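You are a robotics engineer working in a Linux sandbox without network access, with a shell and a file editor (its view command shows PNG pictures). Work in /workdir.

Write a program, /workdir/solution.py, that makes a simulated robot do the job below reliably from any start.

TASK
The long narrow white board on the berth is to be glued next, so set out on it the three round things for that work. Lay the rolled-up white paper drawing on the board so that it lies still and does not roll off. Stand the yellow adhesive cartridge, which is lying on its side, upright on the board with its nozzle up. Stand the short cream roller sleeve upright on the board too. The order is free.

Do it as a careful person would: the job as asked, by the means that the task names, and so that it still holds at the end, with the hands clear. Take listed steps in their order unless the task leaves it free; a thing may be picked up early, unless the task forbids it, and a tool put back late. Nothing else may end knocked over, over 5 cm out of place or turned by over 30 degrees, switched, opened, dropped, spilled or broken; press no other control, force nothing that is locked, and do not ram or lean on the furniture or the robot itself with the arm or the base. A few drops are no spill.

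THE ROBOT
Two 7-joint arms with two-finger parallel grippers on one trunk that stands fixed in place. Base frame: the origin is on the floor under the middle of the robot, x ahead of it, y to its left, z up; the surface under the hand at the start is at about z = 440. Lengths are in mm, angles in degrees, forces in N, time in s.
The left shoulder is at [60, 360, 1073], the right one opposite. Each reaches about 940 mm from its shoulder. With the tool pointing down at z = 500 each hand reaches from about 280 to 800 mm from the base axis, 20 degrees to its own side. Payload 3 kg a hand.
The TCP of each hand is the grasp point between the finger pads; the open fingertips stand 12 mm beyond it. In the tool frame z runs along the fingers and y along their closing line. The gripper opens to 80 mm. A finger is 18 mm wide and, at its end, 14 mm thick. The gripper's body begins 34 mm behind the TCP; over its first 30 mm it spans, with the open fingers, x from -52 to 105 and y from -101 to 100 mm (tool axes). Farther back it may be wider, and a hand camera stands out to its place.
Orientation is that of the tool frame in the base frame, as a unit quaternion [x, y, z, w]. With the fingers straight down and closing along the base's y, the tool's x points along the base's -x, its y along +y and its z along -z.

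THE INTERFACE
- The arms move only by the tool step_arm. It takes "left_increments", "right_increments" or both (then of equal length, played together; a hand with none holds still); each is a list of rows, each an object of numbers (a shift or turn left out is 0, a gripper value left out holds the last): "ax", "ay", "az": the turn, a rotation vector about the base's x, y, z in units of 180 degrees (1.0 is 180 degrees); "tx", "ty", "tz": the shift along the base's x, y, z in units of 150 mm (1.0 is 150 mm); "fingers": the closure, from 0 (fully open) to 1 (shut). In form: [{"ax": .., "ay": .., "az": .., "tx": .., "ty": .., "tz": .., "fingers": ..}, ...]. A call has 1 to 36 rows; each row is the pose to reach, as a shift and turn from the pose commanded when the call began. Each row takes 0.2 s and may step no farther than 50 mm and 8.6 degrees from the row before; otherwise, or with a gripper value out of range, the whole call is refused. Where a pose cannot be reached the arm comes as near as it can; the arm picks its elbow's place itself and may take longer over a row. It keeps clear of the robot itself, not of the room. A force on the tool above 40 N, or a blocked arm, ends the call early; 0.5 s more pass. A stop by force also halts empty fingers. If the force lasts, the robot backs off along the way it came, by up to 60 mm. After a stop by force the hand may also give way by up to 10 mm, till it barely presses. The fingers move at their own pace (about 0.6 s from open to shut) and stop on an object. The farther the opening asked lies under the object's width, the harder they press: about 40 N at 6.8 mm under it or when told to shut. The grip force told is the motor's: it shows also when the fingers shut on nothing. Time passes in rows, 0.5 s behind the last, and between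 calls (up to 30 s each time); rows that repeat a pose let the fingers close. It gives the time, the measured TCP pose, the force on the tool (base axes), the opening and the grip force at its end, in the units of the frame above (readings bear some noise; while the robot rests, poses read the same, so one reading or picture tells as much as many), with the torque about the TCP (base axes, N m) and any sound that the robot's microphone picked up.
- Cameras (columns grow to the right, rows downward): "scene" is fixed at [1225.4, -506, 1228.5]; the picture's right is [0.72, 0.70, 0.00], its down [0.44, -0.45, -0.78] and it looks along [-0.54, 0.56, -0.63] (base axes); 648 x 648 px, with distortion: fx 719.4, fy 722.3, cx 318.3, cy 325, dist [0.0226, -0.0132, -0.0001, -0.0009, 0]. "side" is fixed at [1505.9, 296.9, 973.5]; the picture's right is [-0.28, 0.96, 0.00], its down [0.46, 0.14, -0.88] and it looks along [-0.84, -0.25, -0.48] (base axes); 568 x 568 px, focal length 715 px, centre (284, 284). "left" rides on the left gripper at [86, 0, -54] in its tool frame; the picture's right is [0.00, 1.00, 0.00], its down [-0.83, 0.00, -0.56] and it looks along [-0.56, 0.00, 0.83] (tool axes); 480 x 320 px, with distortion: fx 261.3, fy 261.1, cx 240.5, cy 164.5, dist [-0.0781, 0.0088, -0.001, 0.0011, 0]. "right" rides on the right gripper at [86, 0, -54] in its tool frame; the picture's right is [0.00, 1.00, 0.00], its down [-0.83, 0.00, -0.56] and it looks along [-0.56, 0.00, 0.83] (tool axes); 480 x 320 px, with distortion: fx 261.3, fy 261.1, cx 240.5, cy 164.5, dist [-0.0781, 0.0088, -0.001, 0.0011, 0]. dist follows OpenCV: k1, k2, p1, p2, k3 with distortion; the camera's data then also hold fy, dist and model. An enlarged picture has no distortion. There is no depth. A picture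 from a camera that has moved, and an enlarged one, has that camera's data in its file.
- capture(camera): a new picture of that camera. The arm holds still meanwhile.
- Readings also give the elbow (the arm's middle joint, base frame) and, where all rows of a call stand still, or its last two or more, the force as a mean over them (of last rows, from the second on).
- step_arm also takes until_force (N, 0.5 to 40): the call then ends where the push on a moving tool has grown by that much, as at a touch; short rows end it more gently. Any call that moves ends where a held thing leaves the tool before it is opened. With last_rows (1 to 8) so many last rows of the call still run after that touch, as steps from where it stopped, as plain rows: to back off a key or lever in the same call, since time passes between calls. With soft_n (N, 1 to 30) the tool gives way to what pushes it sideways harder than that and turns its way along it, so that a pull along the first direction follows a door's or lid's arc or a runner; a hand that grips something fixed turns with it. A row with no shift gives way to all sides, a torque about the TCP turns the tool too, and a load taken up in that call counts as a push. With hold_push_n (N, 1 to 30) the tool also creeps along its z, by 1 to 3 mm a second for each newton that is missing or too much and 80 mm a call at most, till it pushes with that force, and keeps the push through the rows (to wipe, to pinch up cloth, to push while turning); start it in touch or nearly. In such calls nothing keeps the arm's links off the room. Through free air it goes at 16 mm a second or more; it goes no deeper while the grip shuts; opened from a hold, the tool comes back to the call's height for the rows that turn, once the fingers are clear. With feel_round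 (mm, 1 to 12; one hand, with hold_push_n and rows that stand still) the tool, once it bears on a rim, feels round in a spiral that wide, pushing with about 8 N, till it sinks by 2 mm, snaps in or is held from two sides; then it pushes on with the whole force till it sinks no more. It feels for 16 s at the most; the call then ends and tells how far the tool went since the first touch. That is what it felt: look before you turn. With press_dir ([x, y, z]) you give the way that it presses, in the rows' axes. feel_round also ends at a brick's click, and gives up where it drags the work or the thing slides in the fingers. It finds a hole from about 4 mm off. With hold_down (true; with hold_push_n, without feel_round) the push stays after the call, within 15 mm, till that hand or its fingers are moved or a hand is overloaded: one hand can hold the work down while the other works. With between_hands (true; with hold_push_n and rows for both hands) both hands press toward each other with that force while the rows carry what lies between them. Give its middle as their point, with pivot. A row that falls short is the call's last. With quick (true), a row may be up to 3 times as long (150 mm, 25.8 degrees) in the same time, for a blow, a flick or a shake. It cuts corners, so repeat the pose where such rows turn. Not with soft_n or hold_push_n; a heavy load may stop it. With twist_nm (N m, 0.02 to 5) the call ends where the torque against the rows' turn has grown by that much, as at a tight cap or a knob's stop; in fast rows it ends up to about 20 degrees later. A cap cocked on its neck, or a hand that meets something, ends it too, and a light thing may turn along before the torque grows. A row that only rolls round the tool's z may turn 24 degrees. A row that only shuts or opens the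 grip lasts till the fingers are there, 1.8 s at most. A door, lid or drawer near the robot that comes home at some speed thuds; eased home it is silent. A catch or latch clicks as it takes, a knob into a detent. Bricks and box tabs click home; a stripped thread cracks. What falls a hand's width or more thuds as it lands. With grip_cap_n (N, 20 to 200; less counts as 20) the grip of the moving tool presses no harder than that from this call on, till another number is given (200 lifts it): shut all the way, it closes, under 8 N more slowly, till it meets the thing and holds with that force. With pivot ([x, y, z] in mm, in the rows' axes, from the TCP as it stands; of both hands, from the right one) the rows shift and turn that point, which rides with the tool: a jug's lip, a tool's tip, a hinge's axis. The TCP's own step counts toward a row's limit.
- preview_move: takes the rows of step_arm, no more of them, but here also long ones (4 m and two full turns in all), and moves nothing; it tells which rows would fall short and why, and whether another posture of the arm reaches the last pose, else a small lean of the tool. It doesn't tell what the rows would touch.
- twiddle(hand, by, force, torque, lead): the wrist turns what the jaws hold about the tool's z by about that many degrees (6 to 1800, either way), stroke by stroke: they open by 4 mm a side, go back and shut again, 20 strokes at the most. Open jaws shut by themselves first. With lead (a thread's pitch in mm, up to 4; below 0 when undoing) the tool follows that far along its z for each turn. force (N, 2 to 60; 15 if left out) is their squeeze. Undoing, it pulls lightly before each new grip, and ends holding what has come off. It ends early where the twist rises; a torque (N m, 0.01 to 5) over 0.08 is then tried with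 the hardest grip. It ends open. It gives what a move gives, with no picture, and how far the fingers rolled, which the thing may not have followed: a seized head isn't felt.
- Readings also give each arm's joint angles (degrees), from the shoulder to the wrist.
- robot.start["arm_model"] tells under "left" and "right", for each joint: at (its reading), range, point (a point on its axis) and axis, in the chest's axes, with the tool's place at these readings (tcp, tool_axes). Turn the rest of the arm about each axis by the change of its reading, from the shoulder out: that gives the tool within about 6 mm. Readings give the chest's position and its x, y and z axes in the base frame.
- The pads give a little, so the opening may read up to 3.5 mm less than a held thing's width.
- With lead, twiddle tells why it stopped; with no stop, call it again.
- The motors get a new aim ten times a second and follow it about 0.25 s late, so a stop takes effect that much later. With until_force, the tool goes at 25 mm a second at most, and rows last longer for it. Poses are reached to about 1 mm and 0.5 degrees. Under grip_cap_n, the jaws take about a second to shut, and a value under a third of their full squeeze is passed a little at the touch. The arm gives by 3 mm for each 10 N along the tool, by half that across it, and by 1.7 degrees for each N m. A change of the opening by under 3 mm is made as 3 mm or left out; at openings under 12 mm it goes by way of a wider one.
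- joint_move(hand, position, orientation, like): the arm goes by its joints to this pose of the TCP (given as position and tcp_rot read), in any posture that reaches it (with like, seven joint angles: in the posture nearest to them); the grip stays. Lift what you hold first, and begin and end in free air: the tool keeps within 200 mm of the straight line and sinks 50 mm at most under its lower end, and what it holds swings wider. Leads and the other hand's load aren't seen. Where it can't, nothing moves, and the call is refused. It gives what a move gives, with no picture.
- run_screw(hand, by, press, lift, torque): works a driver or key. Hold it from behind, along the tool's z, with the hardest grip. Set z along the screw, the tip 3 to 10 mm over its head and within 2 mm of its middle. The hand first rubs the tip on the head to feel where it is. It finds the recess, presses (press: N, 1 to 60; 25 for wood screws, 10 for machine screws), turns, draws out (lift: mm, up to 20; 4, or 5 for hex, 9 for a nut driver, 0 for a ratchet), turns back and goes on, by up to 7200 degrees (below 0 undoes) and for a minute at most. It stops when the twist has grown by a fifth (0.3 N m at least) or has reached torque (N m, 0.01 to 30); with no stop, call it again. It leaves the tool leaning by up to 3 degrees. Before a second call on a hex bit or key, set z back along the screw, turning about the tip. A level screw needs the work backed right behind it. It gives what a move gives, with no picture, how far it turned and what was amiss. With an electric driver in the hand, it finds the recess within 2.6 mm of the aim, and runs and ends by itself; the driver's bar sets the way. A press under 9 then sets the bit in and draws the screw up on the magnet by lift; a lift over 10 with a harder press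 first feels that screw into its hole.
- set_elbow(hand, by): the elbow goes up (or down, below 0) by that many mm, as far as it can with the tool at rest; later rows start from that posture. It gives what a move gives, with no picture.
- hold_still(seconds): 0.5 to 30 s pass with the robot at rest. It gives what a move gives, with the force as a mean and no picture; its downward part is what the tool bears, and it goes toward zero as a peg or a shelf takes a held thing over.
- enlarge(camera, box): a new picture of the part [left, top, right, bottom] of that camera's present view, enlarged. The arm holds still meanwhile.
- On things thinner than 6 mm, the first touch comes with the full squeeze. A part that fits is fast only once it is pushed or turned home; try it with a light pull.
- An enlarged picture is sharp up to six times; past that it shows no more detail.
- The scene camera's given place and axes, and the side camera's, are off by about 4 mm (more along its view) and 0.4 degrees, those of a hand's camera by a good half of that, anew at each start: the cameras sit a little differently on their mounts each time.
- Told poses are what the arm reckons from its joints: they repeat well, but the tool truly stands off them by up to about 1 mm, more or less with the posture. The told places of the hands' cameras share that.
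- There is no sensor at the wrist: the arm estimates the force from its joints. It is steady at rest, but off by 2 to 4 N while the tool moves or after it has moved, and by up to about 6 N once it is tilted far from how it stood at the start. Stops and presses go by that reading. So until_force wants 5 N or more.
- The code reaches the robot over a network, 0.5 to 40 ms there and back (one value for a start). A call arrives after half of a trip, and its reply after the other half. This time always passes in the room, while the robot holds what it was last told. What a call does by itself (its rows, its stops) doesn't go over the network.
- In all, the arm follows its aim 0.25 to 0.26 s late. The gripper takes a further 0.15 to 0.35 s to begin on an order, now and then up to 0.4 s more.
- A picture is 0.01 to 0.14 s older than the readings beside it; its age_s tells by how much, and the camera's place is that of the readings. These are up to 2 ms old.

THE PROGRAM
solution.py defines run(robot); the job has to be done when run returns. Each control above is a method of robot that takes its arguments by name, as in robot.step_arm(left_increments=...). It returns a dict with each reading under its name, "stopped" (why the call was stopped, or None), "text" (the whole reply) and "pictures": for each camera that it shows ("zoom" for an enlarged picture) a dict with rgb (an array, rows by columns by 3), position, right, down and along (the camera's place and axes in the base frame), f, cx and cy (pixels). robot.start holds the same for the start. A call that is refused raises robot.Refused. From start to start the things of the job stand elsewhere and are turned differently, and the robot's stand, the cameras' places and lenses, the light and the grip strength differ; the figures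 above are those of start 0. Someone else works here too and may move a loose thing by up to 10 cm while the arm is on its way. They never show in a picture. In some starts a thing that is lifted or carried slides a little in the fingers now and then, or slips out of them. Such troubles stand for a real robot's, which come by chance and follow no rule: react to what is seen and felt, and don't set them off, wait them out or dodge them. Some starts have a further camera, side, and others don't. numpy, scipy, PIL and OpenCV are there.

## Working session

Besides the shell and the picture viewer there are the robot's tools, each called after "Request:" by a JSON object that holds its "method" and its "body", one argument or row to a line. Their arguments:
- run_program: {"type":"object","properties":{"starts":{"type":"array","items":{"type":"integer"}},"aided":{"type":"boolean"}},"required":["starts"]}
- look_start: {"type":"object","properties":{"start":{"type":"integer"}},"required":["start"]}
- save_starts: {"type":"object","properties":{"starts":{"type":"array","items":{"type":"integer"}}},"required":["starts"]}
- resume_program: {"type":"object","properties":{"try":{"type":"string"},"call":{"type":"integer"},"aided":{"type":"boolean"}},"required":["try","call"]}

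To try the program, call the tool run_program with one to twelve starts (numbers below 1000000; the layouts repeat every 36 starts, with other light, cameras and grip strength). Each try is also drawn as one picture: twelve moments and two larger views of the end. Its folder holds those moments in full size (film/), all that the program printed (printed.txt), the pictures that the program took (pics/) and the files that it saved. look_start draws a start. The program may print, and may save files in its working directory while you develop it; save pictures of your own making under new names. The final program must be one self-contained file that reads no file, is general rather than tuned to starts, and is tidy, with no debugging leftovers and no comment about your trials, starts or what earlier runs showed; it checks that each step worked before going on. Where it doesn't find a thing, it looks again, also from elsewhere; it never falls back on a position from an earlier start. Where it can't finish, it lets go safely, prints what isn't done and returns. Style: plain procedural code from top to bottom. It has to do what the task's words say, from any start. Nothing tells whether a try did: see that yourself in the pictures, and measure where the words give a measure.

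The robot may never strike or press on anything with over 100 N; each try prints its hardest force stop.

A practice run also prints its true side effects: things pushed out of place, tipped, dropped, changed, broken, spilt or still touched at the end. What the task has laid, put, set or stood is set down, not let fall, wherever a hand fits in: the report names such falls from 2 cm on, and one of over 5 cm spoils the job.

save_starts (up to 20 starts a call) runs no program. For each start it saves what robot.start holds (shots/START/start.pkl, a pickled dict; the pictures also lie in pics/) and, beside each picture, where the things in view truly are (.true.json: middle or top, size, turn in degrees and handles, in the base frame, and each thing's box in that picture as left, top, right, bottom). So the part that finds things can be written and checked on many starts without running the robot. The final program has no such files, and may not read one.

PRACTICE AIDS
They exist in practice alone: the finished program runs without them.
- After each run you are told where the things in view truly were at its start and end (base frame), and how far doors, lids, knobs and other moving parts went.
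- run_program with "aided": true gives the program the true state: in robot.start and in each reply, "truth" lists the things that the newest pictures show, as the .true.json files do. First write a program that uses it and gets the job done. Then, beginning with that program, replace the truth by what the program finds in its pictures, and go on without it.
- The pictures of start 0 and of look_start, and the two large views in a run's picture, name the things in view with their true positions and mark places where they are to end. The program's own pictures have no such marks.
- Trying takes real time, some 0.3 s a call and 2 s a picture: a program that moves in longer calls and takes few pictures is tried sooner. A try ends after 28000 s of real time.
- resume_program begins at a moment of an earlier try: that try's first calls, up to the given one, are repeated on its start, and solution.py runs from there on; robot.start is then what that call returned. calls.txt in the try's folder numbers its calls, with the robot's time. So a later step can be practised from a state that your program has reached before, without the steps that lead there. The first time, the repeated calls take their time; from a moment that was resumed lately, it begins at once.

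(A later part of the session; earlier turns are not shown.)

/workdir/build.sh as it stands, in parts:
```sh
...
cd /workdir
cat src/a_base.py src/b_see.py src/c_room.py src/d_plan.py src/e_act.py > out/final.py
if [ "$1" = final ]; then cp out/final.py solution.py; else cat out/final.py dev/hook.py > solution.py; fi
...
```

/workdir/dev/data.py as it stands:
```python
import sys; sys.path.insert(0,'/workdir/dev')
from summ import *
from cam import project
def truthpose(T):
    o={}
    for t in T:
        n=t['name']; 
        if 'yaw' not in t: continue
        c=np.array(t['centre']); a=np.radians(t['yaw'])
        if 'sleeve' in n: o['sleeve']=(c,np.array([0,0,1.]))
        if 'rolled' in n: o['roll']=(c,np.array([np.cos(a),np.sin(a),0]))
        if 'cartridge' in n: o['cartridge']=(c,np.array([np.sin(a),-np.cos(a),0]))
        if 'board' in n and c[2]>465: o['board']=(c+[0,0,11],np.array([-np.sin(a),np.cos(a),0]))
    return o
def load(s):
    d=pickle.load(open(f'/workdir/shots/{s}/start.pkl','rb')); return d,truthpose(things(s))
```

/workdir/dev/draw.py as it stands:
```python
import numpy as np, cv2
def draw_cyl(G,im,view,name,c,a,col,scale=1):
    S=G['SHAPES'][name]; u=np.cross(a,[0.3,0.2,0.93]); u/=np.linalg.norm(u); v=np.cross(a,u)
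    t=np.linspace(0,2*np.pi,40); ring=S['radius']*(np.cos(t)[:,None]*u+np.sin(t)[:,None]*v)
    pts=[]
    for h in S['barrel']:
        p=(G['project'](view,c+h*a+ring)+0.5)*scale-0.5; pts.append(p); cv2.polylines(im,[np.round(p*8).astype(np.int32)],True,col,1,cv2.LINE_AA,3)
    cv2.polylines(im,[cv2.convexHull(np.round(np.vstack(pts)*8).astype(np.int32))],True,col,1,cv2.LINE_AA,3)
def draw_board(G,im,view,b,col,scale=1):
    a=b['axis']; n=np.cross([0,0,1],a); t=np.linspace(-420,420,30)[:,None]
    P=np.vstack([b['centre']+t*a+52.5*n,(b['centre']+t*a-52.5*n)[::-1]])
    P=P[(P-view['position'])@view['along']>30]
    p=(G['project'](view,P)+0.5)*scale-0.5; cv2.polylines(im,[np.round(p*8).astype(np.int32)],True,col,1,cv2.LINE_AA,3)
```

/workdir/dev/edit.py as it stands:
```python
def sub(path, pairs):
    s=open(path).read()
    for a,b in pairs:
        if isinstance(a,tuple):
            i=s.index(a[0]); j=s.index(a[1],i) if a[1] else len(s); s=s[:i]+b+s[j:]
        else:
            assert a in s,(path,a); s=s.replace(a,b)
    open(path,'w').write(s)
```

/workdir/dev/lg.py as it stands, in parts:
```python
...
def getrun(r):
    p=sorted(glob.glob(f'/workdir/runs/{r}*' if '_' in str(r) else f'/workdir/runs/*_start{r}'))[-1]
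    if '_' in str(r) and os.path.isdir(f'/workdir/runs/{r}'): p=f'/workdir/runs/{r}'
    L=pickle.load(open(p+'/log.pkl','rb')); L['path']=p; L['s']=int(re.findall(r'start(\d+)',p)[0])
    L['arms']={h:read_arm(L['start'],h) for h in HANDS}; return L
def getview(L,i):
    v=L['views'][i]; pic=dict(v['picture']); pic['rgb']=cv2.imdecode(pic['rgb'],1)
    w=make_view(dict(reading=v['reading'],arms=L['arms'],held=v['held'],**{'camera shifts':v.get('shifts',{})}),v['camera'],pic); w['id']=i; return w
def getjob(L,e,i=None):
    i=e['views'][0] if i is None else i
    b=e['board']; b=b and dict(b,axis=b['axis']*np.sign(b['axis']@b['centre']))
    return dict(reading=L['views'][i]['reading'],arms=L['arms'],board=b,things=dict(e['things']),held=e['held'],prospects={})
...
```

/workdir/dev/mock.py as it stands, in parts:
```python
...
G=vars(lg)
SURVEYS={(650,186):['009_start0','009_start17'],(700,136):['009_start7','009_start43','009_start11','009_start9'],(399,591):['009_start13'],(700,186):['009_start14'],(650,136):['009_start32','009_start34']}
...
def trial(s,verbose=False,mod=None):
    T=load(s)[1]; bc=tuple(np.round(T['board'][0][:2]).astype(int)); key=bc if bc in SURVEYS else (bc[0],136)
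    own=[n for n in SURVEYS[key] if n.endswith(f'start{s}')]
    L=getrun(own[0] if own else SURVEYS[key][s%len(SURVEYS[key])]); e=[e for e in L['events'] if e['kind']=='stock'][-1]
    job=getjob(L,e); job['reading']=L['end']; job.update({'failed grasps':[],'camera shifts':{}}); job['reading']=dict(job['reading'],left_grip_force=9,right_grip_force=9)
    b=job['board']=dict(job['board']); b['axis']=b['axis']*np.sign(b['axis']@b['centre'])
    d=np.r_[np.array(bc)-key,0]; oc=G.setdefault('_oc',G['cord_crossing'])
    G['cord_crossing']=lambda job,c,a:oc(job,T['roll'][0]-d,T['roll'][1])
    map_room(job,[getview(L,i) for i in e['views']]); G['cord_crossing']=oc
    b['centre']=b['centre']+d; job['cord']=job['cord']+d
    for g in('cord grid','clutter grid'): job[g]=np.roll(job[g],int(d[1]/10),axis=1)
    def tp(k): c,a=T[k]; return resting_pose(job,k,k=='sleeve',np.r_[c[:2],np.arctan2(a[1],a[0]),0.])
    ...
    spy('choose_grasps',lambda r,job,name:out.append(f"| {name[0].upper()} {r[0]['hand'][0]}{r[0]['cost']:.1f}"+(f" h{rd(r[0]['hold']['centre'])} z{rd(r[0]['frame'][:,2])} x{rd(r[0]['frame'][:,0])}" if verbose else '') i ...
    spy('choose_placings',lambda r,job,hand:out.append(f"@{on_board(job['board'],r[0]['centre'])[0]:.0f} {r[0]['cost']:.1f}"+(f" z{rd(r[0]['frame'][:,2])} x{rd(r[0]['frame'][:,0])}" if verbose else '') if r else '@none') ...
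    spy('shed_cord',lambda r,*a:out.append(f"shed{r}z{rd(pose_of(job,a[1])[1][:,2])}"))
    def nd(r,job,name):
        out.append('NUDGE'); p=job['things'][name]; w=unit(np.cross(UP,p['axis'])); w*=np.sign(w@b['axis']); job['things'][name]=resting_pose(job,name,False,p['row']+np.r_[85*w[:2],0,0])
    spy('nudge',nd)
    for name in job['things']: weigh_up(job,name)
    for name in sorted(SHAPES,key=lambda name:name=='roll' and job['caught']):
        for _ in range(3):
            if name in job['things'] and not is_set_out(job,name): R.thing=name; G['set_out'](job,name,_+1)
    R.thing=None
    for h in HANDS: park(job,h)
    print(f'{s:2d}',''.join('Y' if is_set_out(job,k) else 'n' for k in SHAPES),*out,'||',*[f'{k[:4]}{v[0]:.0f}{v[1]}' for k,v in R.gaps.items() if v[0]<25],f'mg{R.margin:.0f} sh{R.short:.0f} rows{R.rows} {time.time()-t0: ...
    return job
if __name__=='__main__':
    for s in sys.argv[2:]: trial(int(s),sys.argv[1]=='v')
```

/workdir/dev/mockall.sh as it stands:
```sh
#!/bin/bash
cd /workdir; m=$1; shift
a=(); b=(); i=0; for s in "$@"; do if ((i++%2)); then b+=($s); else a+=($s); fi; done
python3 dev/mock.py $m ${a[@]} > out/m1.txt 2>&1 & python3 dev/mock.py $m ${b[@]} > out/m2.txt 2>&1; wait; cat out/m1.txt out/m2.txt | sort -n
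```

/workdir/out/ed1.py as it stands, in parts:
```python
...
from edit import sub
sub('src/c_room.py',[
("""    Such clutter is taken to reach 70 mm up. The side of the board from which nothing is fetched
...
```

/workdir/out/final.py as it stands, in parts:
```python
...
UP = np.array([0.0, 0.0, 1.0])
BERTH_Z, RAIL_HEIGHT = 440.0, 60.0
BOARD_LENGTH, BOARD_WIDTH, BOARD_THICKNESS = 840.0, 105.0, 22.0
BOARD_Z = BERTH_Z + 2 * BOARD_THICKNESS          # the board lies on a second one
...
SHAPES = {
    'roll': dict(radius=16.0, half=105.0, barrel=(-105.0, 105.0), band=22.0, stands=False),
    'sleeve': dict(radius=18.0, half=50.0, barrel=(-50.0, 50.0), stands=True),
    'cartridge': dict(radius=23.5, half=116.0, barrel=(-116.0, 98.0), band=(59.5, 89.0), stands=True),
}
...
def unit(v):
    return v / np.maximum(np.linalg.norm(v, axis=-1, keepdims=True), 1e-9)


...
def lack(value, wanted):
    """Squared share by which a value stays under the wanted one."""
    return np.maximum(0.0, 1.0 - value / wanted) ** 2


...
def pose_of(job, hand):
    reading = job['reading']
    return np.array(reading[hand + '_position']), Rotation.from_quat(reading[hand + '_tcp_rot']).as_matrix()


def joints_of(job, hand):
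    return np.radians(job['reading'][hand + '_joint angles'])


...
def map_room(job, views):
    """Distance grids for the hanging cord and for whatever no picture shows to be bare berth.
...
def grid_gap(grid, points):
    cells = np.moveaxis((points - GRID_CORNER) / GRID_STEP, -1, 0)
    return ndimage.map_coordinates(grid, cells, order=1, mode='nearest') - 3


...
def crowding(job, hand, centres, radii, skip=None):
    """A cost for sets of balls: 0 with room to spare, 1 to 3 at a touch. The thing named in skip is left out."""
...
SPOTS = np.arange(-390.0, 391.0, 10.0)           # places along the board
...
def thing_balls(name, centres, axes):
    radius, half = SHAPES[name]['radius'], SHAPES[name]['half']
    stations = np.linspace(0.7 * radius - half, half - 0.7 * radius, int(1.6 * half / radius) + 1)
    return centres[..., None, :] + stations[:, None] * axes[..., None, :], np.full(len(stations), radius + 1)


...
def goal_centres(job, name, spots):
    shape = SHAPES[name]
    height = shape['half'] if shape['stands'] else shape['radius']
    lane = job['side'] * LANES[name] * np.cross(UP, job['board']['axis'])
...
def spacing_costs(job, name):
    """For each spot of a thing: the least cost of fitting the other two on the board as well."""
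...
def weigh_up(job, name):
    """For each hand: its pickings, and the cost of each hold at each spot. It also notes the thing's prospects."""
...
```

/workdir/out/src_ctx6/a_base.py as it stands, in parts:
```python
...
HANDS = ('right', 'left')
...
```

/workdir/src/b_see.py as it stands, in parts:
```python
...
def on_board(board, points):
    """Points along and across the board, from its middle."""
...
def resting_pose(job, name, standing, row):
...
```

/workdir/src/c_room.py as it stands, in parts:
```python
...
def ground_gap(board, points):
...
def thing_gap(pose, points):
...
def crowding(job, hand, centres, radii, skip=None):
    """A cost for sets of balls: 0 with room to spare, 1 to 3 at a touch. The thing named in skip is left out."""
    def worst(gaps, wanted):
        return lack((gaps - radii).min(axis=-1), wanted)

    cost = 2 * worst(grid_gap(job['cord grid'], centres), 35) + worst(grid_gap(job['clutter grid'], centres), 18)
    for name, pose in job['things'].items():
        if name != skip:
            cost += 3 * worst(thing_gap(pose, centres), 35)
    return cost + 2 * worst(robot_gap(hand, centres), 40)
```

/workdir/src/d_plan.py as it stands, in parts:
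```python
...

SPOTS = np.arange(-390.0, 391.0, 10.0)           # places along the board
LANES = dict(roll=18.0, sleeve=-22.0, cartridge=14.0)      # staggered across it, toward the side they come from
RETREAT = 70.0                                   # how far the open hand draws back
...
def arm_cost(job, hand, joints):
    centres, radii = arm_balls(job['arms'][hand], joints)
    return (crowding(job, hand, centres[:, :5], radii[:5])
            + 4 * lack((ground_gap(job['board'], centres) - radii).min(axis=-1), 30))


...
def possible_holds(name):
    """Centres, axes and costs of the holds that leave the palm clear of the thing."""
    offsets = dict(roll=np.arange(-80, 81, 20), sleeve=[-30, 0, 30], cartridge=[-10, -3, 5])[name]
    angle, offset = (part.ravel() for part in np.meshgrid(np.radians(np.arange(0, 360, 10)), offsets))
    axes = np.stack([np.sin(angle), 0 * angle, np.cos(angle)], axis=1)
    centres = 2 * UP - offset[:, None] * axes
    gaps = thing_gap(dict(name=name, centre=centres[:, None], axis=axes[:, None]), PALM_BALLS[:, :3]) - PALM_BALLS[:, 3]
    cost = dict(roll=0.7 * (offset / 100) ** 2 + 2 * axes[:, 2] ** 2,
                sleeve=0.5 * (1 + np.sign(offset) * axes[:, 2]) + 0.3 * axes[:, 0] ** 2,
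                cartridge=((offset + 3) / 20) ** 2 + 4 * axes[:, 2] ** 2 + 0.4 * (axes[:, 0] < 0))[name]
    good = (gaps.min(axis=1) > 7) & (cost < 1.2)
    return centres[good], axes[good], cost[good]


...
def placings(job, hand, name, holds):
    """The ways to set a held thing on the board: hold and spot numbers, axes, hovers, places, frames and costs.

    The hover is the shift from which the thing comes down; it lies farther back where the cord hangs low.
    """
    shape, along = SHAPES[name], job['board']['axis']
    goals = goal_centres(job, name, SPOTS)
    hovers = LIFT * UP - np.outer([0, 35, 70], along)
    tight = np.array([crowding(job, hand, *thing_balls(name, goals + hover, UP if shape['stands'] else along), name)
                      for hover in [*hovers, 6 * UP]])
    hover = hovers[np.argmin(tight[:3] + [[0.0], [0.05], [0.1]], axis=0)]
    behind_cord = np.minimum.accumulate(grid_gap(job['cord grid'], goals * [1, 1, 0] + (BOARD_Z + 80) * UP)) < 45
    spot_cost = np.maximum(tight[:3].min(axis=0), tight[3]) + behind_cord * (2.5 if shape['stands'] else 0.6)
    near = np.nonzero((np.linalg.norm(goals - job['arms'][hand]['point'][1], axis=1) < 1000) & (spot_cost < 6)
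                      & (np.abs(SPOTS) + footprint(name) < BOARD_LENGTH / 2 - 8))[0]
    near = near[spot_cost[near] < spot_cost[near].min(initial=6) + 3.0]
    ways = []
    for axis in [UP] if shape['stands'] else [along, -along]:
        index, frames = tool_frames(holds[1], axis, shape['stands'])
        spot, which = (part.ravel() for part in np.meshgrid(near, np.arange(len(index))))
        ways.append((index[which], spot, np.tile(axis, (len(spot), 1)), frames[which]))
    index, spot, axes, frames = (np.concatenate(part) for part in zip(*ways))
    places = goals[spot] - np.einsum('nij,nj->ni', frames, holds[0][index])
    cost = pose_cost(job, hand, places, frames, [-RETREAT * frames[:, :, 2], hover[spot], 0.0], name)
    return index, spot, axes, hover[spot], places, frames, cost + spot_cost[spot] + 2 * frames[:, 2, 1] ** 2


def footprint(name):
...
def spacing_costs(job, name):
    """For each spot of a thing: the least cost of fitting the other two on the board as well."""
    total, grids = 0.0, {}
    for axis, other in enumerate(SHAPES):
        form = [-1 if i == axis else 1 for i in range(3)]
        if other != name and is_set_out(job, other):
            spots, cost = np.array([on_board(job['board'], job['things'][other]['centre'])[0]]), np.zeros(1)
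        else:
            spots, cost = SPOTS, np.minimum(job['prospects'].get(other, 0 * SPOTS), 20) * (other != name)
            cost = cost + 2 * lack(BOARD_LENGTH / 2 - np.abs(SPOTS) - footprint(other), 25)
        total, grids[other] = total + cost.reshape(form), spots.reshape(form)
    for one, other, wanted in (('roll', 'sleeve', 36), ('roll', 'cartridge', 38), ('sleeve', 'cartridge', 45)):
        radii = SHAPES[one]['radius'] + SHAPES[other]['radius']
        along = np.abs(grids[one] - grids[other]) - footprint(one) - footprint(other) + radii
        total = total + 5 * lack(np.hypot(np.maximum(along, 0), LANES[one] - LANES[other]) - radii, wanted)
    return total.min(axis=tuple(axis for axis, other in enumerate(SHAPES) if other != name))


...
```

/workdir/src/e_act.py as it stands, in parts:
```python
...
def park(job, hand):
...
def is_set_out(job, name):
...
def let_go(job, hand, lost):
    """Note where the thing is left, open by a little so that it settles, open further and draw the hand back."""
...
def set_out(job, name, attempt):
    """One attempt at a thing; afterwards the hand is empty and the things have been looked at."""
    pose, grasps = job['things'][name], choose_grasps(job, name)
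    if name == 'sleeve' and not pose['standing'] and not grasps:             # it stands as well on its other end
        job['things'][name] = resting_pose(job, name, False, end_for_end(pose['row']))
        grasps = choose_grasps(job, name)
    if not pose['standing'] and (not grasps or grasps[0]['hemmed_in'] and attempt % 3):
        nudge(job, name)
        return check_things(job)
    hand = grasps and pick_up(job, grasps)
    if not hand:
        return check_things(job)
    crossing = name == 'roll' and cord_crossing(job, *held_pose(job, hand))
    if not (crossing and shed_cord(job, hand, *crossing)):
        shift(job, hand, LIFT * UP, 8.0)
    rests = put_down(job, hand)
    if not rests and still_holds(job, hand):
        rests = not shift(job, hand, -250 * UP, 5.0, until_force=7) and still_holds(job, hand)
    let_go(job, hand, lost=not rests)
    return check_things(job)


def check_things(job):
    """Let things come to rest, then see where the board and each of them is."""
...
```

```bash
cd /workdir && cat > dev/t_spots.py <<'EOF'
import sys; sys.path.insert(0,'/workdir/dev')
import mock; from mock import *
class Stop(Exception): pass
def mod(job):
    b=job['board']; c=job['cord']; al,ac=on_board(b,c)
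    print('caught',job['caught'],'cord',[(int(a),int(x),int(z-484)) for a,x,z in zip(al,ac,c[:,2]) if -130<x<100][::6])
    for name in SHAPES: weigh_up(job,name)
    for name in SHAPES: print(name,' '.join(f'{int(s)}:{p:.1f}' for s,p in zip(SPOTS,job['prospects'][name]) if p<99))
    g=goal_centres(job,'roll',SPOTS[:30])
    print('tight',np.round(crowding(job,'right',*thing_balls('roll',g+6*UP,b['axis']),'roll'),1).tolist())
    raise Stop
for s in sys.argv[1:]:
    try: trial(int(s),mod=mod)
    except Stop: pass
EOF
python3 dev/t_spots.py 0 1 7
```

```text
caught True cord [(-45, -127, -6), (-47, -102, 10), (-49, -79, 29), (-51, -57, 50), (-52, -37, 72), (-53, -18, 96), (-55, -1, 120), (-56, 14, 145), (-57, 30, 171), (-58, 44, 197), (-59, 57, 224), (-60, 70, 251), (-61, 82, 279), (-62, 94, 306)]
roll -300:0.1 -290:0.1 -280:0.1 -270:0.1 -260:0.1 -250:0.1 -240:0.1 -230:0.1 -220:0.1 -210:0.1 -200:0.2 -190:0.6 -180:1.2 -170:2.2 60:13.2 70:11.1 80:9.1 90:8.5 100:7.8 110:7.6 120:7.8 130:8.0 140:8.2 150:8.5 160:9.4 170:9.9 180:10.3 190:11.1 200:10.3 210:10.2
sleeve -390:0.5 -380:0.4 -370:0.2 -360:0.1 -350:0.0 -340:0.0 -330:0.0 -320:0.0 -310:0.0 -300:0.0 -290:0.0 -280:0.0 -270:0.0 -260:0.0 -250:0.0 -240:0.0 -230:0.0 -220:0.0 -210:0.0 -200:0.0 -190:0.0 -180:0.0 -170:0.1 -160:0.1 -150:0.1 -140:0.1 -130:0.1 -120:0.2 -110:0.5 -100:3.7 -10:11.2 0:11.7 10:13.0 20:20.1 30:13.4
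cartridge -380:0.3 -370:0.3 -360:0.3 -350:0.3 -340:0.3 -330:0.3 -320:0.3 -310:0.3 -300:0.3 -290:0.3 -280:0.3 -270:0.3 -260:0.3 -250:0.3 -240:0.3 -230:0.3 -220:0.3 -210:0.3 -200:0.3 -190:0.4 -180:0.4 -170:0.4 -160:0.4 -150:0.4 -140:0.4 -130:0.5 -120:0.6 -110:0.8 0:6.4 10:6.2 20:8.6 30:10.9 40:20.3 50:20.3 60:9.9 70:9.6 80:9.4 90:9.1 100:9.3 110:10.3 120:10.3 130:11.6 140:12.6 150:12.8 160:17.0 170:13.5 180:12.9 190:12.2 200:11.4 210:12.6 220:11.2 230:16.8 240:20.3 250:20.3 260:20.3 270:20.3
tight [4.0, 4.0, 4.0, 4.0, 2.9, 1.4, 0.4, 0.0, 0.0, 0.0, 0.0, 0.0, 0.0, 0.0, 0.0, 0.0, 0.0, 0.0, 0.0, 0.1, 0.4, 1.1, 2.1, 3.1, 4.0, 3.8, 4.0, 3.7, 4.1, 3.5]
caught False cord [(-59, -125, -27), (-60, -98, -14), (-61, -73, 1), (-63, -50, 20), (-64, -28, 41), (-65, -8, 63), (-66, 9, 87), (-67, 25, 112), (-67, 41, 138), (-68, 55, 164), (-69, 69, 191), (-69, 81, 218), (-70, 93, 246)]
roll -300:0.2 -290:0.2 -280:0.2 -270:0.2 -260:0.2 -250:0.2 -240:0.2 -230:0.2 -220:0.2 -210:0.2 -200:0.3 -190:0.7 -180:1.3 -170:2.0 -160:2.6 -150:2.6 -140:2.8 -130:2.8 -120:3.0 -110:3.4 50:7.0 60:6.3 70:6.1 80:7.0 90:7.7 100:7.8 110:14.6 120:14.1 130:19.6 140:19.6 150:14.5 160:19.6 170:19.7 180:19.9 190:19.6
sleeve -390:0.1 -380:0.1 -370:0.1 -360:0.0 -350:0.0 -340:0.0 -330:0.0 -320:0.0 -310:0.0 -300:0.0 -290:0.0 -280:0.0 -270:0.0 -260:0.0 -250:0.0 -240:0.0 -230:0.0 -220:0.0 -210:0.0 -200:0.0 -190:0.0 -180:0.0 -170:0.0 -160:0.1 -150:0.4 -140:0.5 -130:0.6 -120:0.6 -110:3.6 -20:5.8 -10:5.7 0:6.3 10:11.1 20:11.1 30:11.1 40:11.8 50:12.7 60:11.7 70:13.5
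cartridge -380:0.3 -370:0.3 -360:0.3 -350:0.3 -340:0.3 -330:0.3 -320:0.3 -310:0.3 -300:0.3 -290:0.3 -280:0.3 -270:0.3 -260:0.3 -250:0.3 -240:0.3 -230:0.3 -220:0.3 -210:0.3 -200:0.3 -190:0.4 -180:0.4 -170:0.4 -160:0.4 -150:0.4 -140:0.4 -130:0.4 -120:0.6 -10:3.7 0:3.3 10:3.5 20:3.9 30:4.9 40:5.1 50:5.1 60:5.1 70:4.6 80:4.7 90:5.1 100:5.0 110:4.9 120:4.8 130:6.1 140:6.4 150:6.7 160:9.9 170:9.4 180:12.1 190:11.1 200:11.3 210:11.2 220:11.2 230:11.1 240:11.2 250:11.6 260:20.3
tight [4.0, 4.0, 4.0, 4.0, 2.4, 1.1, 0.2, 0.0, 0.0, 0.0, 0.0, 0.0, 0.0, 0.0, 0.0, 0.0, 0.0, 0.0, 0.0, 0.1, 0.5, 1.1, 1.9, 2.4, 2.3, 2.4, 2.2, 2.4, 2.2, 2.5]
caught True cord [(-63, -125, -14), (-64, -100, 1), (-65, -75, 18), (-67, -53, 38), (-68, -32, 59), (-69, -12, 82), (-70, 5, 106), (-70, 22, 131), (-71, 38, 156), (-72, 53, 182), (-73, 67, 208), (-73, 81, 235), (-74, 93, 262)]
roll -300:0.2 -290:0.2 -280:0.2 -270:0.2 -260:0.2 -250:0.2 -240:0.2 -230:0.2 -220:0.2 -210:0.4 -200:0.9 -190:1.8 -180:2.9 50:11.9 60:10.5 70:10.2 80:9.9 90:11.0 100:13.4 110:16.7 120:14.0 130:11.0 140:11.4
sleeve -390:0.3 -380:0.1 -370:0.0 -360:0.0 -350:0.0 -340:0.0 -330:0.0 -320:0.0 -310:0.0 -300:0.0 -290:0.0 -280:0.0 -270:0.0 -260:0.0 -250:0.0 -240:0.0 -230:0.0 -220:0.0 -210:0.0 -200:0.0 -190:0.0 -180:0.0 -170:0.0 -160:0.0 -150:0.0 -140:0.1 -130:0.3 -120:0.6 -110:3.9 -20:11.2 -10:12.3 0:11.2 10:12.4 20:10.8
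cartridge -380:0.3 -370:0.3 -360:0.3 -350:0.3 -340:0.3 -330:0.3 -320:0.3 -310:0.3 -300:0.3 -290:0.3 -280:0.3 -270:0.3 -260:0.3 -250:0.3 -240:0.3 -230:0.3 -220:0.3 -210:0.4 -200:0.4 -190:0.4 -180:0.4 -170:0.4 -160:0.4 -150:0.4 -140:0.4 -130:0.4 -120:3.2 -20:5.8 -10:5.2 0:6.0 10:6.3 20:7.8 30:8.1 40:7.7 50:7.3 60:6.8 70:7.1 80:9.1 90:20.3 100:10.7 110:11.9 120:20.3 130:12.1 140:11.9 150:11.9 160:11.9 170:11.2 180:12.7 190:16.3 200:17.1 210:20.3
tight [4.0, 4.0, 4.0, 4.0, 2.4, 1.0, 0.2, 0.0, 0.0, 0.0, 0.0, 0.0, 0.0, 0.0, 0.0, 0.0, 0.0, 0.0, 0.2, 0.7, 1.6, 2.7, 4.2, 3.9, 4.5, 3.7, 4.7, 3.5, 4.9, 3.4]
```

```bash
cd /workdir && cat > dev/t_spots2.py <<'EOF'
import sys; sys.path.insert(0,'/workdir/dev')
import mock; from mock import *
class Stop(Exception): pass
def mod(job):
    b=job['board']
    for name,s in (('sleeve',-320.),('cartridge',-380.)):
        job['things'][name]=resting_pose(job,name,True,np.r_[goal_centres(job,name,s)[:2],0,0]); print(name,on_board(b,job['things'][name]['centre']),is_set_out(job,name))
    holds,ch=weigh_up(job,'roll')
    print(' '.join(f'{int(s)}:{p:.1f}' for s,p in zip(SPOTS,job['prospects']['roll']) if p<99))
    for h in HANDS: print(h,'pick',ch[h][3].min(),'place',ch[h][4].min())
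    g=goal_centres(job,'roll',SPOTS[:30])
    print('tight',np.round(crowding(job,'right',*thing_balls('roll',g+6*UP,b['axis']),'roll'),1).tolist())
    print('spacing',np.round(spacing_costs(job,'roll')[:30],1).tolist())
    raise Stop
for s in sys.argv[1:]:
    try: trial(int(s),mod=mod)
    except Stop: pass
EOF
python3 dev/t_spots2.py 0; grep -n "def lack" -A3 src/a_base.py
```

```text
sleeve (np.float64(-320.0), np.float64(21.999999999999993)) True
cartridge (np.float64(-380.0), np.float64(-14.0)) True
-230:3.7 -220:2.8 -210:2.1 -200:1.4 -190:1.3 -180:1.5 -170:2.4 -160:3.5 -150:4.3 -140:4.2 -130:5.1 -120:4.8 60:13.2 70:11.1 80:9.1 90:8.5 100:7.8 110:7.6 120:7.8 130:8.0 140:8.2 150:8.5 160:9.4 170:9.9 180:10.3 190:11.1 200:10.3 210:10.2
right pick 0.0007701313404597051 place 1.1834085718856766
left pick 0.6628185842683791 place 1.7787359563703287
tight [16.8, 18.7, 16.8, 18.6, 16.0, 15.9, 13.8, 14.2, 13.7, 13.9, 14.1, 13.6, 10.6, 8.1, 5.9, 4.2, 3.1, 2.3, 1.8, 1.3, 1.1, 1.3, 2.1, 3.1, 4.0, 3.8, 4.0, 3.7, 4.1, 3.5]
spacing [54.9, 48.8, 43.3, 38.5, 34.4, 30.9, 28.0, 25.7, 24.1, 23.2, 22.8, 19.1, 15.1, 11.6, 8.7, 6.5, 5.1, 4.0, 3.1, 2.1, 1.3, 0.8, 0.7, 0.7, 0.7, 0.7, 0.7, 0.7, 0.7, 0.7]
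46:def lack(value, wanted):
47-    """Squared share by which a value stays under the wanted one."""
48-    return np.maximum(0.0, 1.0 - value / wanted) ** 2
49-
```

```bash
cd /workdir && cat > out/ed3.py <<'EOF'
import sys; sys.path.insert(0,'/workdir/dev')
from edit import sub
sub('src/d_plan.py',[
("SPOTS = np.arange(-390.0, 391.0, 10.0)  ","SPOTS = np.arange(-386.0, 387.0, 10.0)  "),
("LANES = dict(roll=18.0, sleeve=-22.0, cartridge=14.0)","LANES = dict(roll=18.0, sleeve=-24.0, cartridge=14.0)"),
("""    behind_cord = np.minimum.accumulate(grid_gap(job['cord grid'], goals * [1, 1, 0] + (BOARD_Z + 80) * UP)) < 45
    spot_cost = np.maximum(tight[:3].min(axis=0), tight[3]) + behind_cord * (2.5 if shape['stands'] else 0.6)
""","""    to_cord = np.minimum.accumulate(grid_gap(job['cord grid'], goals * [1, 1, 0] + (BOARD_Z + 80) * UP))
    spot_cost = np.maximum(tight[:3].min(axis=0), tight[3]) + (
        4.0 * (to_cord < (150 if job['caught'] else 45)) if shape['stands'] else 0.6 * (to_cord < 45))
"""),
("""    for one, other, wanted in (('roll', 'sleeve', 36), ('roll', 'cartridge', 38), ('sleeve', 'cartridge', 45)):
""","""    for one, other in itertools.combinations(SHAPES, 2):
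"""),
("""        total = total + 5 * lack(np.hypot(np.maximum(along, 0), LANES[one] - LANES[other]) - radii, wanted)
""","""        total = total + 9 * (along < 0) + 8 * lack(np.hypot(np.maximum(along, 0), LANES[one] - LANES[other]) - radii, 38)
"""),
("cost = cost + 2 * lack(BOARD_LENGTH / 2 - np.abs(SPOTS) - footprint(other), 25)","cost = cost + lack(BOARD_LENGTH / 2 - np.abs(SPOTS) - footprint(other), 25)"),
])
sub('src/e_act.py',[
("""    let_go(job, hand, lost=not rests)
    return check_things(job)
""","""    let_go(job, hand, lost=not rests)
    check_things(job)
    if pose_of(job, hand)[1][2, 2] > -0.7:                                    # unwind the wrist
        park(job, hand)
"""),
])
sub('dev/mock.py',[("""        for _ in range(3):
            if name in job['things'] and not is_set_out(job,name): R.thing=name; G['set_out'](job,name,_+1)""",
"""        for _ in range(3):
            if name in job['things'] and not is_set_out(job,name):
                R.thing=name; G['set_out'](job,name,_+1)
                if verbose=='j': out.append(str([np.round(np.degrees(joints_of(job,h))).astype(int).tolist() for h in HANDS]))"""),
("trial(int(s),sys.argv[1]=='v')","trial(int(s),dict(v=True,q=False,j='j')[sys.argv[1]])")])
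EOF
python3 out/ed3.py && ./build.sh && dev/mockall.sh j 0 15 17 4 | sed 's/, /,/g; s/-0\.0/0/g; s/0\.0\([],]\)/0\1/g'
```

```text
1511 out/final.py
 0 YYY | S r1.6 h[0,0,32.0] z[0,0,-1.0] x[-1.0,0,0] r0.1 @-326 1.6 z[0,0,-1.0] x[-1.0,0,0] r0.5 [[66,57,-1,104,4,20,62],[-20,-33,25,157,15,67,-7]] | C r2.3 h[3.0,0,2.0] z[0,0,-1.0] x[-1.0,0.3,0] r0.2 @-386 2.1 z[-0.2,1.0,0] x[0,0,1.0] r2.4 r1.6 r0.3 [[12,-6,17,143,9,54,23],[-20,-33,25,157,15,67,-7]] | R r1.2 h[0,0,2.0] z[0,0,-1.0] x[-0.8,0.6,0] r0.3 shedTruez[0.2,0.6,-0.7] @-186 1.3 z[0,0,-1.0] x[-1.0,-0.1,0] r2.5 r2.6 [[49,73,3,82,-7,25,52],[-20,-33,25,157,15,67,-7]] r0.3 || cord21r+ thin14c- mg7 sh0 rows342 22s
 4 YYY | S r1.4 h[-5.2,0,31.5] z[-0.2,0,-1.0] x[-1.0,0,0.2] r0.1 @-326 1.4 z[-0.2,0,-1.0] x[-1.0,0,0.2] r0.6 [[53,54,8,110,5,21,53],[4,-30,1,157,2,65,3]] | C r2.3 h[3.0,0,2.0] z[0,0,-1.0] x[-1.0,0.3,0] r0.2 @-386 2.2 z[-0.2,1.0,0] x[0,0,1.0] r2.3 r1.3 r0.3 [[1,-6,29,143,11,54,22],[4,-30,1,157,2,65,3]] | R r1.0 h[0,0,2.0] z[0,0,-1.0] x[-0.9,0.3,0] r0.3 shedTruez[0.2,0.7,-0.7] @-176 2.2 z[0,0,-1.0] x[-1.0,-0.1,0] r2.6 r2.1 [[43,68,6,93,-16,19,56],[4,-30,1,157,2,65,3]] r0.3 || cord9r+ thin6c- sock-11r-[424,-392,458] mg8 sh0 rows324 23s
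15 YYY | S r3.0 h[5.2,0,31.5] z[0.2,0,-1.0] x[-1.0,0,-0.2] r0.1 @-326 3.0 z[0.2,-0.1,-1.0] x[-0.9,0.3,-0.2] r0.5 [[78,54,-16,118,19,9,71],[5,-30,0,157,1,65,4]] | C r1.9 h[3.0,0,2.0] z[0,0,-1.0] x[-1.0,0.3,0] r0.2 @-386 1.7 z[0,1.0,0] x[0,0,1.0] r1.5 r0.3 [[7,-6,23,143,10,54,22],[5,-30,0,157,1,65,4]] | R r3.3 h[0,0,2.0] z[-0.2,0,-1.0] x[-1.0,0.1,0.2] r0.3 shedTruez[0.2,0.8,-0.6] @-196 3.3 z[-0.2,0,-1.0] x[-1.0,-0.1,0.2] r4.7 [[39,70,2,86,7,32,30],[5,-30,0,157,1,65,4]] r0.3 || cord14c+ thin19c- mg7 sh0 rows335 18s
17 YYY | S l2.2 h[5.2,0,31.5] z[0.2,0,-1.0] x[-1.0,-0.2,-0.2] r0.2 r0.4 @-326 2.0 z[-0.1,0.2,-1.0] x[0.5,-0.9,-0.2] r0.5 [[19,-6,10,143,9,53,24],[20,44,3,141,-75,9,-143]] | C r2.2 h[10,0,2.0] z[0,0,-1.0] x[-1.0,0.3,0] r0.3 r0.3 @-386 2.2 z[0,1.0,0] x[0,0,1.0] r2.4 r1.6 r0.3 [[17,-6,12,143,9,54,23],[11,-30,-6,157,-2,65,7]] | R r1.4 h[0,0,2.0] z[0,0,-1.0] x[-0.9,-0.5,0] r0.3 shedTruez[0,0.7,-0.7] @-186 1.5 z[0,0,-1.0] x[-1.0,-0.1,0] r3.0 r2.9 [[58,73,-7,81,15,26,39],[11,-30,-6,157,-2,65,7]] r0.3 || cord14r+ thin17c- mg7 sh0 rows450 28s
```

```bash
cd /workdir && cat > out/ed4.py <<'EOF'
import sys; sys.path.insert(0,'/workdir/dev')
from edit import sub
sub('dev/mock.py',[("""    T=load(s)[1]; bc=tuple(np.round(T['board'][0][:2]).astype(int)); key=bc if bc in SURVEYS else (bc[0],136)
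    own=[n for n in SURVEYS[key] if n.endswith(f'start{s}')]
""","""    real=sorted(glob.glob(f'/workdir/runs/02[25]_start{s}')+glob.glob(f'/workdir/runs/03[1-9]_start{s}')) if s>107 and s<1000 else []
    T=load({20:56,24:60,29:1001}.get(s%36,s%36) if real else s)[1]; bc=tuple(np.round(T['board'][0][:2]).astype(int)); key=bc if bc in SURVEYS or real else (bc[0],136)
    own=[real[0].split('/')[-1]] if real else [n for n in SURVEYS[key] if n.endswith(f'start{s}')]
""")])
EOF
python3 out/ed4.py; dev/mockall.sh q 108 112 116 123 125 126 128 131 137 144 159 110 113 117 120 121 127 130
```

```text
                                    ~^^^^^^^
                                    ~^^^^^^^
                           ~~~~~^^^^^^^^^^^^^^^^^^^^^^^^^^^^^^^^^^^^^^^^^^^^^^^^
                           ~~~~~^^^^^^^^^^^^^^^^^^^^^^^^^^^^^^^^^^^^^^^^^^^^^^^^
    for s in sys.argv[2:]: trial(int(s),dict(v=True,q=False,j='j')[sys.argv[1]])
    for s in sys.argv[2:]: trial(int(s),dict(v=True,q=False,j='j')[sys.argv[1]])
    job=getjob(L,e); job['reading']=L['end']; job.update({'failed grasps':[],'camera shifts':{}}); job['reading']=dict(job['reading'],left_grip_force=9,right_grip_force=9)
    job=getjob(L,e); job['reading']=L['end']; job.update({'failed grasps':[],'camera shifts':{}}); job['reading']=dict(job['reading'],left_grip_force=9,right_grip_force=9)
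  File "/workdir/dev/mock.py", line 40, in trial
  File "/workdir/dev/mock.py", line 40, in trial
  File "/workdir/dev/mock.py", line 76, in <module>
  File "/workdir/dev/mock.py", line 76, in <module>
KeyError: 'end'
KeyError: 'end'
Traceback (most recent call last):
Traceback (most recent call last):
```

```bash
cd /workdir && sed -i "s/job\['reading'\]=L\['end'\]; /job['reading']=L.get('end') or L['views'][e['views'][-1]]['reading']; /" dev/mock.py && dev/mockall.sh q 108 112 116 123 125 126 128 131 137 144 159 110 113 117 120 121 127 130
```

```text
108 YYY | S r1.8 r0.1 @-326 1.7 r0.5 | C l2.3 r0.3 r0.4 @-386 2.3 r3.0 r1.3 r0.3 | R r1.4 r0.3 shedTruez[0.2, 0.6, -0.7] @-186 1.6 r2.8 r2.7 r0.3 || cord21r+ thin2c+[236, 139, 611] mg5 sh0 rows347 25s
110 YYY | S r1.3 r0.1 @-326 1.3 r0.5 | C r1.9 r0.2 @-386 1.7 r1.4 r0.3 | R r0.8 r0.3 shedTruez[0.2, 0.6, -0.7] @-186 1.2 r2.1 r0.3 || cord19r+ mg9 sh0 rows351 19s
112 YYY | S r2.3 r0.1 @-326 2.2 r0.5 | C r2.3 r0.2 @-386 2.2 r2.1 r0.3 | R r2.1 r0.3 shedTruez[0.2, 0.6, -0.7] @-186 2.8 r3.7 r3.9 r0.3 || cord14r+ thin14c- sock-11r-[443, -399, 458] mg8 sh0 rows343 21s
113 YYY | S r2.5 r0.1 @-326 2.5 r0.5 | C r2.3 r0.2 @-386 2.2 r2.1 r0.3 | R r3.0 r0.3 shedTruez[0.1, 0.5, -0.9] @-196 2.7 r3.7 r3.7 r0.3 || cord18r+ thin14c- sock13r- mg9 sh0 rows325 20s
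116 YYY | S r1.8 r0.1 @-326 1.8 r0.5 | C r1.9 r0.2 @-386 1.7 r1.4 r0.3 | R r1.6 r0.3 shedTruez[0.2, 0.6, -0.7] @-186 1.4 r2.8 r3.0 r0.4 || cord18c+ thin19c- sock-10r-[495, -385, 458] mg9 sh0 rows349 22s
117 YYY | R r8.4 r0.2 NUDGE | R r3.1 r0.1 @-136 1.9 r1.4 | S r0.2 r0.3 @-296 0.0 r0.6 | C r0.5 r0.2 @-376 0.3 r11.4 r10.7 r1.9 r0.3 || cord-5r+[515, 106, 520] thin0c+[322, 95, 611] rail-0r-[345, -298, 458] sock7r+ mg6 sh0 rows443 24s
120 YYY | S r2.4 r0.1 @-326 2.3 r0.4 | C r2.3 r0.2 @-386 2.2 r2.1 r1.3 r0.3 | R r2.3 r0.3 shedTruez[0.1, 0.5, -0.9] @-186 2.2 r3.7 r3.9 r0.4 || cord7r+ thin14c- sock24r+ mg8 sh0 rows328 22s
121 YYY | R l2.2 r0.2 @224 0.8 r0.7 | S l0.4 r0.2 @-196 0.1 r0.5 | C l0.9 r0.2 @-276 0.4 r0.9 r0.9 || cord-9r-[559, 744, 500] rail1r-[467, 27, 458] mg10 sh0 rows318 20s
123 YYY | S r1.9 r0.1 @-326 1.9 r0.5 | C r1.9 r0.2 @-386 1.6 r1.5 r0.3 | R r1.4 r0.3 shedTruez[0.2, 0.7, -0.7] @-186 1.7 r3.0 r2.9 r0.3 || cord18r+ mg7 sh0 rows340 23s
125 YYY | S l1.8 r0.2 r0.4 @-326 1.8 r0.5 | C r2.0 r0.3 r0.3 @-386 2.2 r2.3 r1.6 r0.3 | R r1.3 r0.3 shedTruez[0.0, 0.7, -0.7] @-186 1.3 r2.7 r2.6 r0.3 || cord9r+ thin14c- mg4 sh0 rows429 31s
126 YYY | S r3.1 r0.4 @-326 2.4 r0.5 | C r2.0 r0.2 @-386 1.7 r1.7 r0.3 | R r3.0 r0.3 shedTruez[0.2, 0.6, -0.7] @-196 2.6 r3.7 r3.3 r0.3 || cord16r+ thin20r+ mg3 sh0 rows343 23s
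127 YYY | R r1.8 r0.2 @-306 1.7 r0.4 | S l1.5 r0.3 r0.4 @-166 1.5 r0.5 | C r2.4 r0.3 r0.3 @-106 2.2 r3.0 r2.9 r0.3 || cord15c+ thin20c- mg5 sh0 rows315 24s
128 YYY | S r2.1 r0.1 @-326 2.1 r0.5 | C r2.3 r0.2 @-386 2.2 r2.2 r1.3 r0.3 | R r1.8 r0.3 shedTruez[0.2, 0.7, -0.7] @-186 2.0 r3.5 r3.4 r0.3 || cord13r+ thin3c+[241, 89, 611] mg8 sh0 rows329 22s
130 YYY | S r2.0 r0.1 @-326 2.0 r0.5 | C r2.3 r0.2 @-386 2.2 r2.1 r1.2 r0.3 | R r1.8 r0.3 shedTruez[0.2, 0.5, -0.9] @-186 1.7 r3.1 r3.2 r0.4 || cord21r+ thin14c- mg8 sh0 rows326 20s
131 YYY | S r1.8 r0.2 @-326 1.8 r0.6 | C l2.5 r0.3 r0.4 @-386 2.4 r3.1 r1.4 r0.3 | R r1.3 r0.3 shedTruez[0.2, 0.6, -0.7] @-186 1.7 r2.8 r2.8 r0.4 || cord15r+ thin2c+[236, 139, 611] mg6 sh0 rows360 27s
137 YYY | S r1.5 r0.1 @-316 1.5 r0.5 | C r1.4 r0.2 @-386 1.2 r1.6 r0.3 | R r1.3 r0.3 shedTruez[0.2, 0.7, -0.7] @-176 1.4 r2.8 r2.8 r0.3 || cord18r+ thin19c- mg6 sh0 rows330 20s
144 YYY | S r2.2 r0.1 @-326 2.3 r0.5 | C l2.5 r0.3 r0.4 @-386 2.4 r3.1 r1.3 r0.3 | R r2.8 r0.3 shedTruez[0.2, 0.8, -0.6] @-186 2.6 r3.6 r3.1 r0.3 || cord17r+ thin2c+[235, 139, 611] mg6 sh0 rows388 24s
159 YYY | S r1.7 r0.1 @-326 1.7 r0.5 | C r1.9 r0.2 @-386 1.7 r1.5 r0.3 | R r1.2 r0.3 shedTruez[0.2, 0.7, -0.7] @-186 1.5 r2.7 r2.6 r0.3 || cord19r+ thin19c- mg7 sh0 rows339 20s
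```

```bash
cd /workdir && cat > out/ed5.py <<'EOF'
import sys; sys.path.insert(0,'/workdir/dev')
from edit import sub
sub('src/d_plan.py',[
("""    spot_cost = np.maximum(tight[:3].min(axis=0), tight[3]) + (
        4.0 * (to_cord < (150 if job['caught'] else 45)) if shape['stands'] else 0.6 * (to_cord < 45))
""","""    spot_cost = (np.maximum(tight[:3].min(axis=0), tight[3])
                 + (5 * lack(to_cord, 200) if shape['stands'] else 0.6 * (to_cord < 45)))
"""),
("cartridge=[-10, -3, 5])[name]","cartridge=[-5, 5, 15, 25])[name]"),
("cartridge=((offset + 3) / 20) ** 2 +","cartridge=(offset / 35) ** 2 +"),
("""    return (crowding(job, hand, centres[:, :5], radii[:5])
            + 4 * lack((ground_gap(job['board'], centres) - radii).min(axis=-1), 30))
""","""    return crowding(job, hand, centres, radii) + 4 * lack((ground_gap(job['board'], centres) - radii).min(axis=-1), 30)
"""),
])
sub('src/c_room.py',[
("""            cost += 3 * worst(thing_gap(pose, centres), 35)
""","""            gaps = thing_gap(pose, centres)
            cost += 3 * worst(gaps, 35) + 2 * worst(gaps, 14)
"""),
("0 with room to spare, 1 to 3 at a touch","0 with room to spare, 1 to 5 at a touch"),
])
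EOF
python3 out/ed5.py; cat > dev/t_gap.py <<'EOF'
import sys; sys.path.insert(0,'/workdir/dev')
from lg import *
for p in sorted(glob.glob('runs/0[12]*_start*/log.pkl')):
    r=p.split('/')[1]
    if int(r[:3]) not in (16,17,18,21,22,25): continue
    L=getrun(r); es=[e for e in L['events'] if e['kind']=='stock']
    if not es: continue
    e=es[-1]; ro=e['things'].get('roll')
    if ro is None or e.get('cord') is None or not len(e['cord']): print(r,'none'); continue
    c=e['cord']; trail=c[c[:,2]<BERTH_Z+30]*[1,1,0]+ro['centre'][2]*UP
    g=thing_gap(dict(name='roll',centre=ro['centre'],axis=unit(ro['axis']*[1,1,0])),trail).min()
    print(L['s']%36,r,'CAUGHT' if L['s']%36 in (0,4,8,15,17,18,20,23,29) else '-',f"gap {g:.0f} z {ro['centre'][2]:.0f} pitch {np.degrees(ro['row'][3]):.1f}")
EOF
python3 dev/t_gap.py | sort -n;  dev/mockall.sh q 108 112 117 121 127 128 131 144
```

```text
0 017_start72 CAUGHT gap -15 z 466 pitch -5.3
0 022_start108 CAUGHT gap -16 z 459 pitch 1.5
0 025_start144 CAUGHT gap -14 z 470 pitch -7.5
2 025_start110 - gap 0 z 457 pitch 0.3
4 016_start40 CAUGHT gap -14 z 463 pitch -3.8
4 022_start112 CAUGHT gap -15 z 460 pitch 2.2
5 025_start113 - gap 2 z 458 pitch -1.1
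8 017_start80 CAUGHT gap -15 z 459 pitch 1.7
8 021_start80 CAUGHT gap 94 z 501 pitch 0.4
8 022_start116 CAUGHT gap -15 z 466 pitch -5.5
9 016_start45 - gap 227 z 456 pitch 0.0
9 025_start117 - gap 217 z 456 pitch 0.0
12 025_start120 - gap 16 z 457 pitch 0.3
13 022_start121 - gap 173 z 456 pitch 0.1
15 017_start87 CAUGHT gap -14 z 466 pitch -5.6
15 022_start123 CAUGHT gap -14 z 459 pitch 1.9
15 025_start159 CAUGHT gap -14 z 458 pitch 1.3
17 016_start53 CAUGHT gap -7 z 466 pitch 5.6
17 025_start125 CAUGHT gap -12 z 459 pitch 1.6
18 016_start54 CAUGHT gap -15 z 469 pitch 7.2
18 025_start126 CAUGHT gap -15 z 466 pitch 5.4
19 025_start127 - gap 47 z 456 pitch 0.1
20 017_start92 CAUGHT gap -15 z 469 pitch -7.3
20 025_start128 CAUGHT gap -14 z 471 pitch -8.4
22 025_start130 - gap 14 z 457 pitch -0.7
23 017_start95 CAUGHT gap -15 z 461 pitch 2.9
23 022_start131 CAUGHT gap -12 z 460 pitch -2.5
29 025_start137 CAUGHT gap -15 z 466 pitch 5.3
108 YYY | S r1.8 r0.1 @-326 1.8 r0.5 | C l2.3 r0.3 r0.4 @-386 1.9 r2.0 r0.3 | R r1.4 r0.3 shedTruez[0.2, 0.6, -0.7] @-186 1.6 r2.8 r2.7 r0.3 || cord21r+ thin19c+ mg10 sh0 rows344 29s
112 YYY | S r2.2 r0.1 @-326 2.2 r0.5 | C r2.4 r0.1 @-386 1.8 r1.2 r0.3 | R r2.1 r0.3 shedTruez[0.2, 0.6, -0.7] @-186 2.7 r3.7 r3.9 r0.3 || cord14r+ thin18c- sock-11r-[443, -399, 458] mg14 sh0 rows323 26s
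117 YYY | R r8.4 r0.2 NUDGE | R r3.1 r0.1 @-136 1.9 r1.4 | S r0.2 r0.3 @-296 0.0 r0.6 | C r0.5 r0.2 @-366 0.3 r11.5 r1.8 r0.3 || cord-5r+[515, 106, 520] rail-0r-[345, -298, 458] sock7r+ mg6 sh0 rows436 26s
121 YYY | R l2.2 r0.2 @114 1.1 r1.0 | S l0.7 r0.2 @-206 0.4 r0.5 | C l1.0 r0.1 @-286 0.5 r1.2 r0.3 || cord22r- rail1r-[467, 27, 458] sock-8r+[582, 84, 512] mg9 sh0 rows307 26s
127 YYY | R r2.2 r0.2 @-186 2.1 r0.4 | S r1.6 r0.2 @-326 1.3 r0.6 | C r2.5 r0.2 @-386 2.0 r2.6 r0.3 || cord10r+ thin18c- mg6 sh0 rows300 22s
128 YYY | S r2.1 r0.1 @-326 2.1 r0.5 | C r2.1 r0.2 @-386 1.7 r1.7 r0.3 | R r1.8 r0.3 shedTruez[0.2, 0.7, -0.7] @-186 2.0 r3.5 r3.4 r0.3 || cord13r+ thin19c+ mg9 sh0 rows326 25s
131 YYY | S r1.8 r0.2 @-326 1.8 r0.6 | C l2.4 r0.3 r0.3 @-386 1.7 r1.4 r0.3 | R r1.3 r0.3 shedTruez[0.2, 0.6, -0.7] @-186 1.7 r2.8 r3.4 r0.4 || cord15r+ thin18c- mg10 sh0 rows360 26s
144 YYY | S r2.3 r0.1 @-326 2.3 r0.5 | C l2.5 r0.3 r0.3 @-386 1.7 r1.3 r0.3 | R r2.8 r0.3 shedTruez[0.2, 0.8, -0.6] @-186 2.6 r3.6 r3.2 r0.3 || cord17r+ thin18c- mg12 sh0 rows384 26s
```

```bash
cd /workdir && python3 - <<'EOF'
import json,glob
f=sorted(glob.glob('shots/4/**/*.true.json',recursive=True)); print(f)
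for p in f:
    for t in (lambda d: d if isinstance(d,list) else d.get('things',d))(json.load(open(p))):
        if 'plug' in str(t) or 'socket' in str(t): print(t)
EOF
python3 - <<'EOF'
import sys; sys.path.insert(0,'/workdir/dev')
from lg import *
for r in ('022_start112','022_start116','022_start121'):
    L=getrun(r); e=[e for e in L['events'] if e['kind']=='stock'][-1]; job=getjob(L,e); job['camera shifts']={}
    map_room(job,[getview(L,i) for i in e['views']]); b=job['board']; ac=np.cross(UP,b['axis'])
    print(r)
    for x in range(-540,-700,-20):
        print(x,' '.join('%2d'%max([0]+[z for z in range(4,90,10) if grid_gap(job['clutter grid'],(b['centre']*[1,1,0]+a*b['axis']+x*ac+(440+z)*UP)[None])[0]<4]) for a in range(-440,-220,20)))
EOF
```

```text
['shots/4/pics/000_left.true.json', 'shots/4/pics/000_right.true.json', 'shots/4/pics/000_scene.true.json', 'shots/4/pics/000_side.true.json']
{'name': 'work light plug', 'centre': [350.0, -500.0, 482.0], 'size': [36.0, 40.0, 43.0], 'yaw': 0.0, 'tilt': 0, 'foot_top_z': [460.0, 503.0]}
{'name': 'work light plug', 'centre': [350.0, -500.0, 482.0], 'size': [36.0, 40.0, 43.0], 'yaw': 0.0, 'tilt': 0, 'foot_top_z': [460.0, 503.0]}
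{'name': 'work light plug', 'centre': [350.0, -500.0, 482.0], 'size': [36.0, 40.0, 43.0], 'yaw': 0.0, 'tilt': 0, 'foot_top_z': [460.0, 503.0], 'box': [76, 430, 106, 457]}
{'name': 'work light plug', 'centre': [350.0, -500.0, 482.0], 'size': [36.0, 40.0, 43.0], 'yaw': 0.0, 'tilt': 0, 'foot_top_z': [460.0, 503.0], 'box': [111, 171, 137, 188]}
022_start112
-540  0  0  0  0  0  0  0  0  0  0  0
-560  0  0  0  0  0  0  0  0  0  0  0
-580  0  0 44  0  0  0  0  0  0  0  0
-600  0  0 34  0 64  0  0  0  0  0 14
-620  0  0  0  0 54  0  0  0 14  0 14
-640  0  0  0  0  0  0  0  0  0  0  4
-660  0  0  0  0  4  0  0  0  0  4  0
-680  0  0  0  0  0  0  0  0  0  4  0
022_start116
-540  0  0  0  0  0  0  0  0  0  0  0
-560  0  0  0  0  0  0  0  0  0  0  0
-580  0  0  0  0  0  0  0  0  0  0  0
-600  0  0  0  0  0  0  0  0  0  0  0
-620  0  0 14  0 64 64  0  0  0  0  4
-640  0  0  0  0 54 54  0  0  0  0  4
-660  0  0  0  0 44 54 14  0  0  4  0
-680  0  0  0  0 34 54 64 64 64  0  0
022_start121
-540  0  0  0  0  0  0  0  0  0  0  0
-560  0  0  0  0  0  0  0  0  0  0  0
-580  0  0  0  0  0  0  0  0  0  0  0
-600  0 14 14  0 64 64  0  0 14  0  4
-620  0  0  0  0 64 64 64 14 14 14  4
-640  0  0  0  0 24 64  0 14  0 14  4
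-660  0  0  0 24 44 64  0  4  0 14  0
-680  0  0  0  0 14 54 54 14 14 14  0
```

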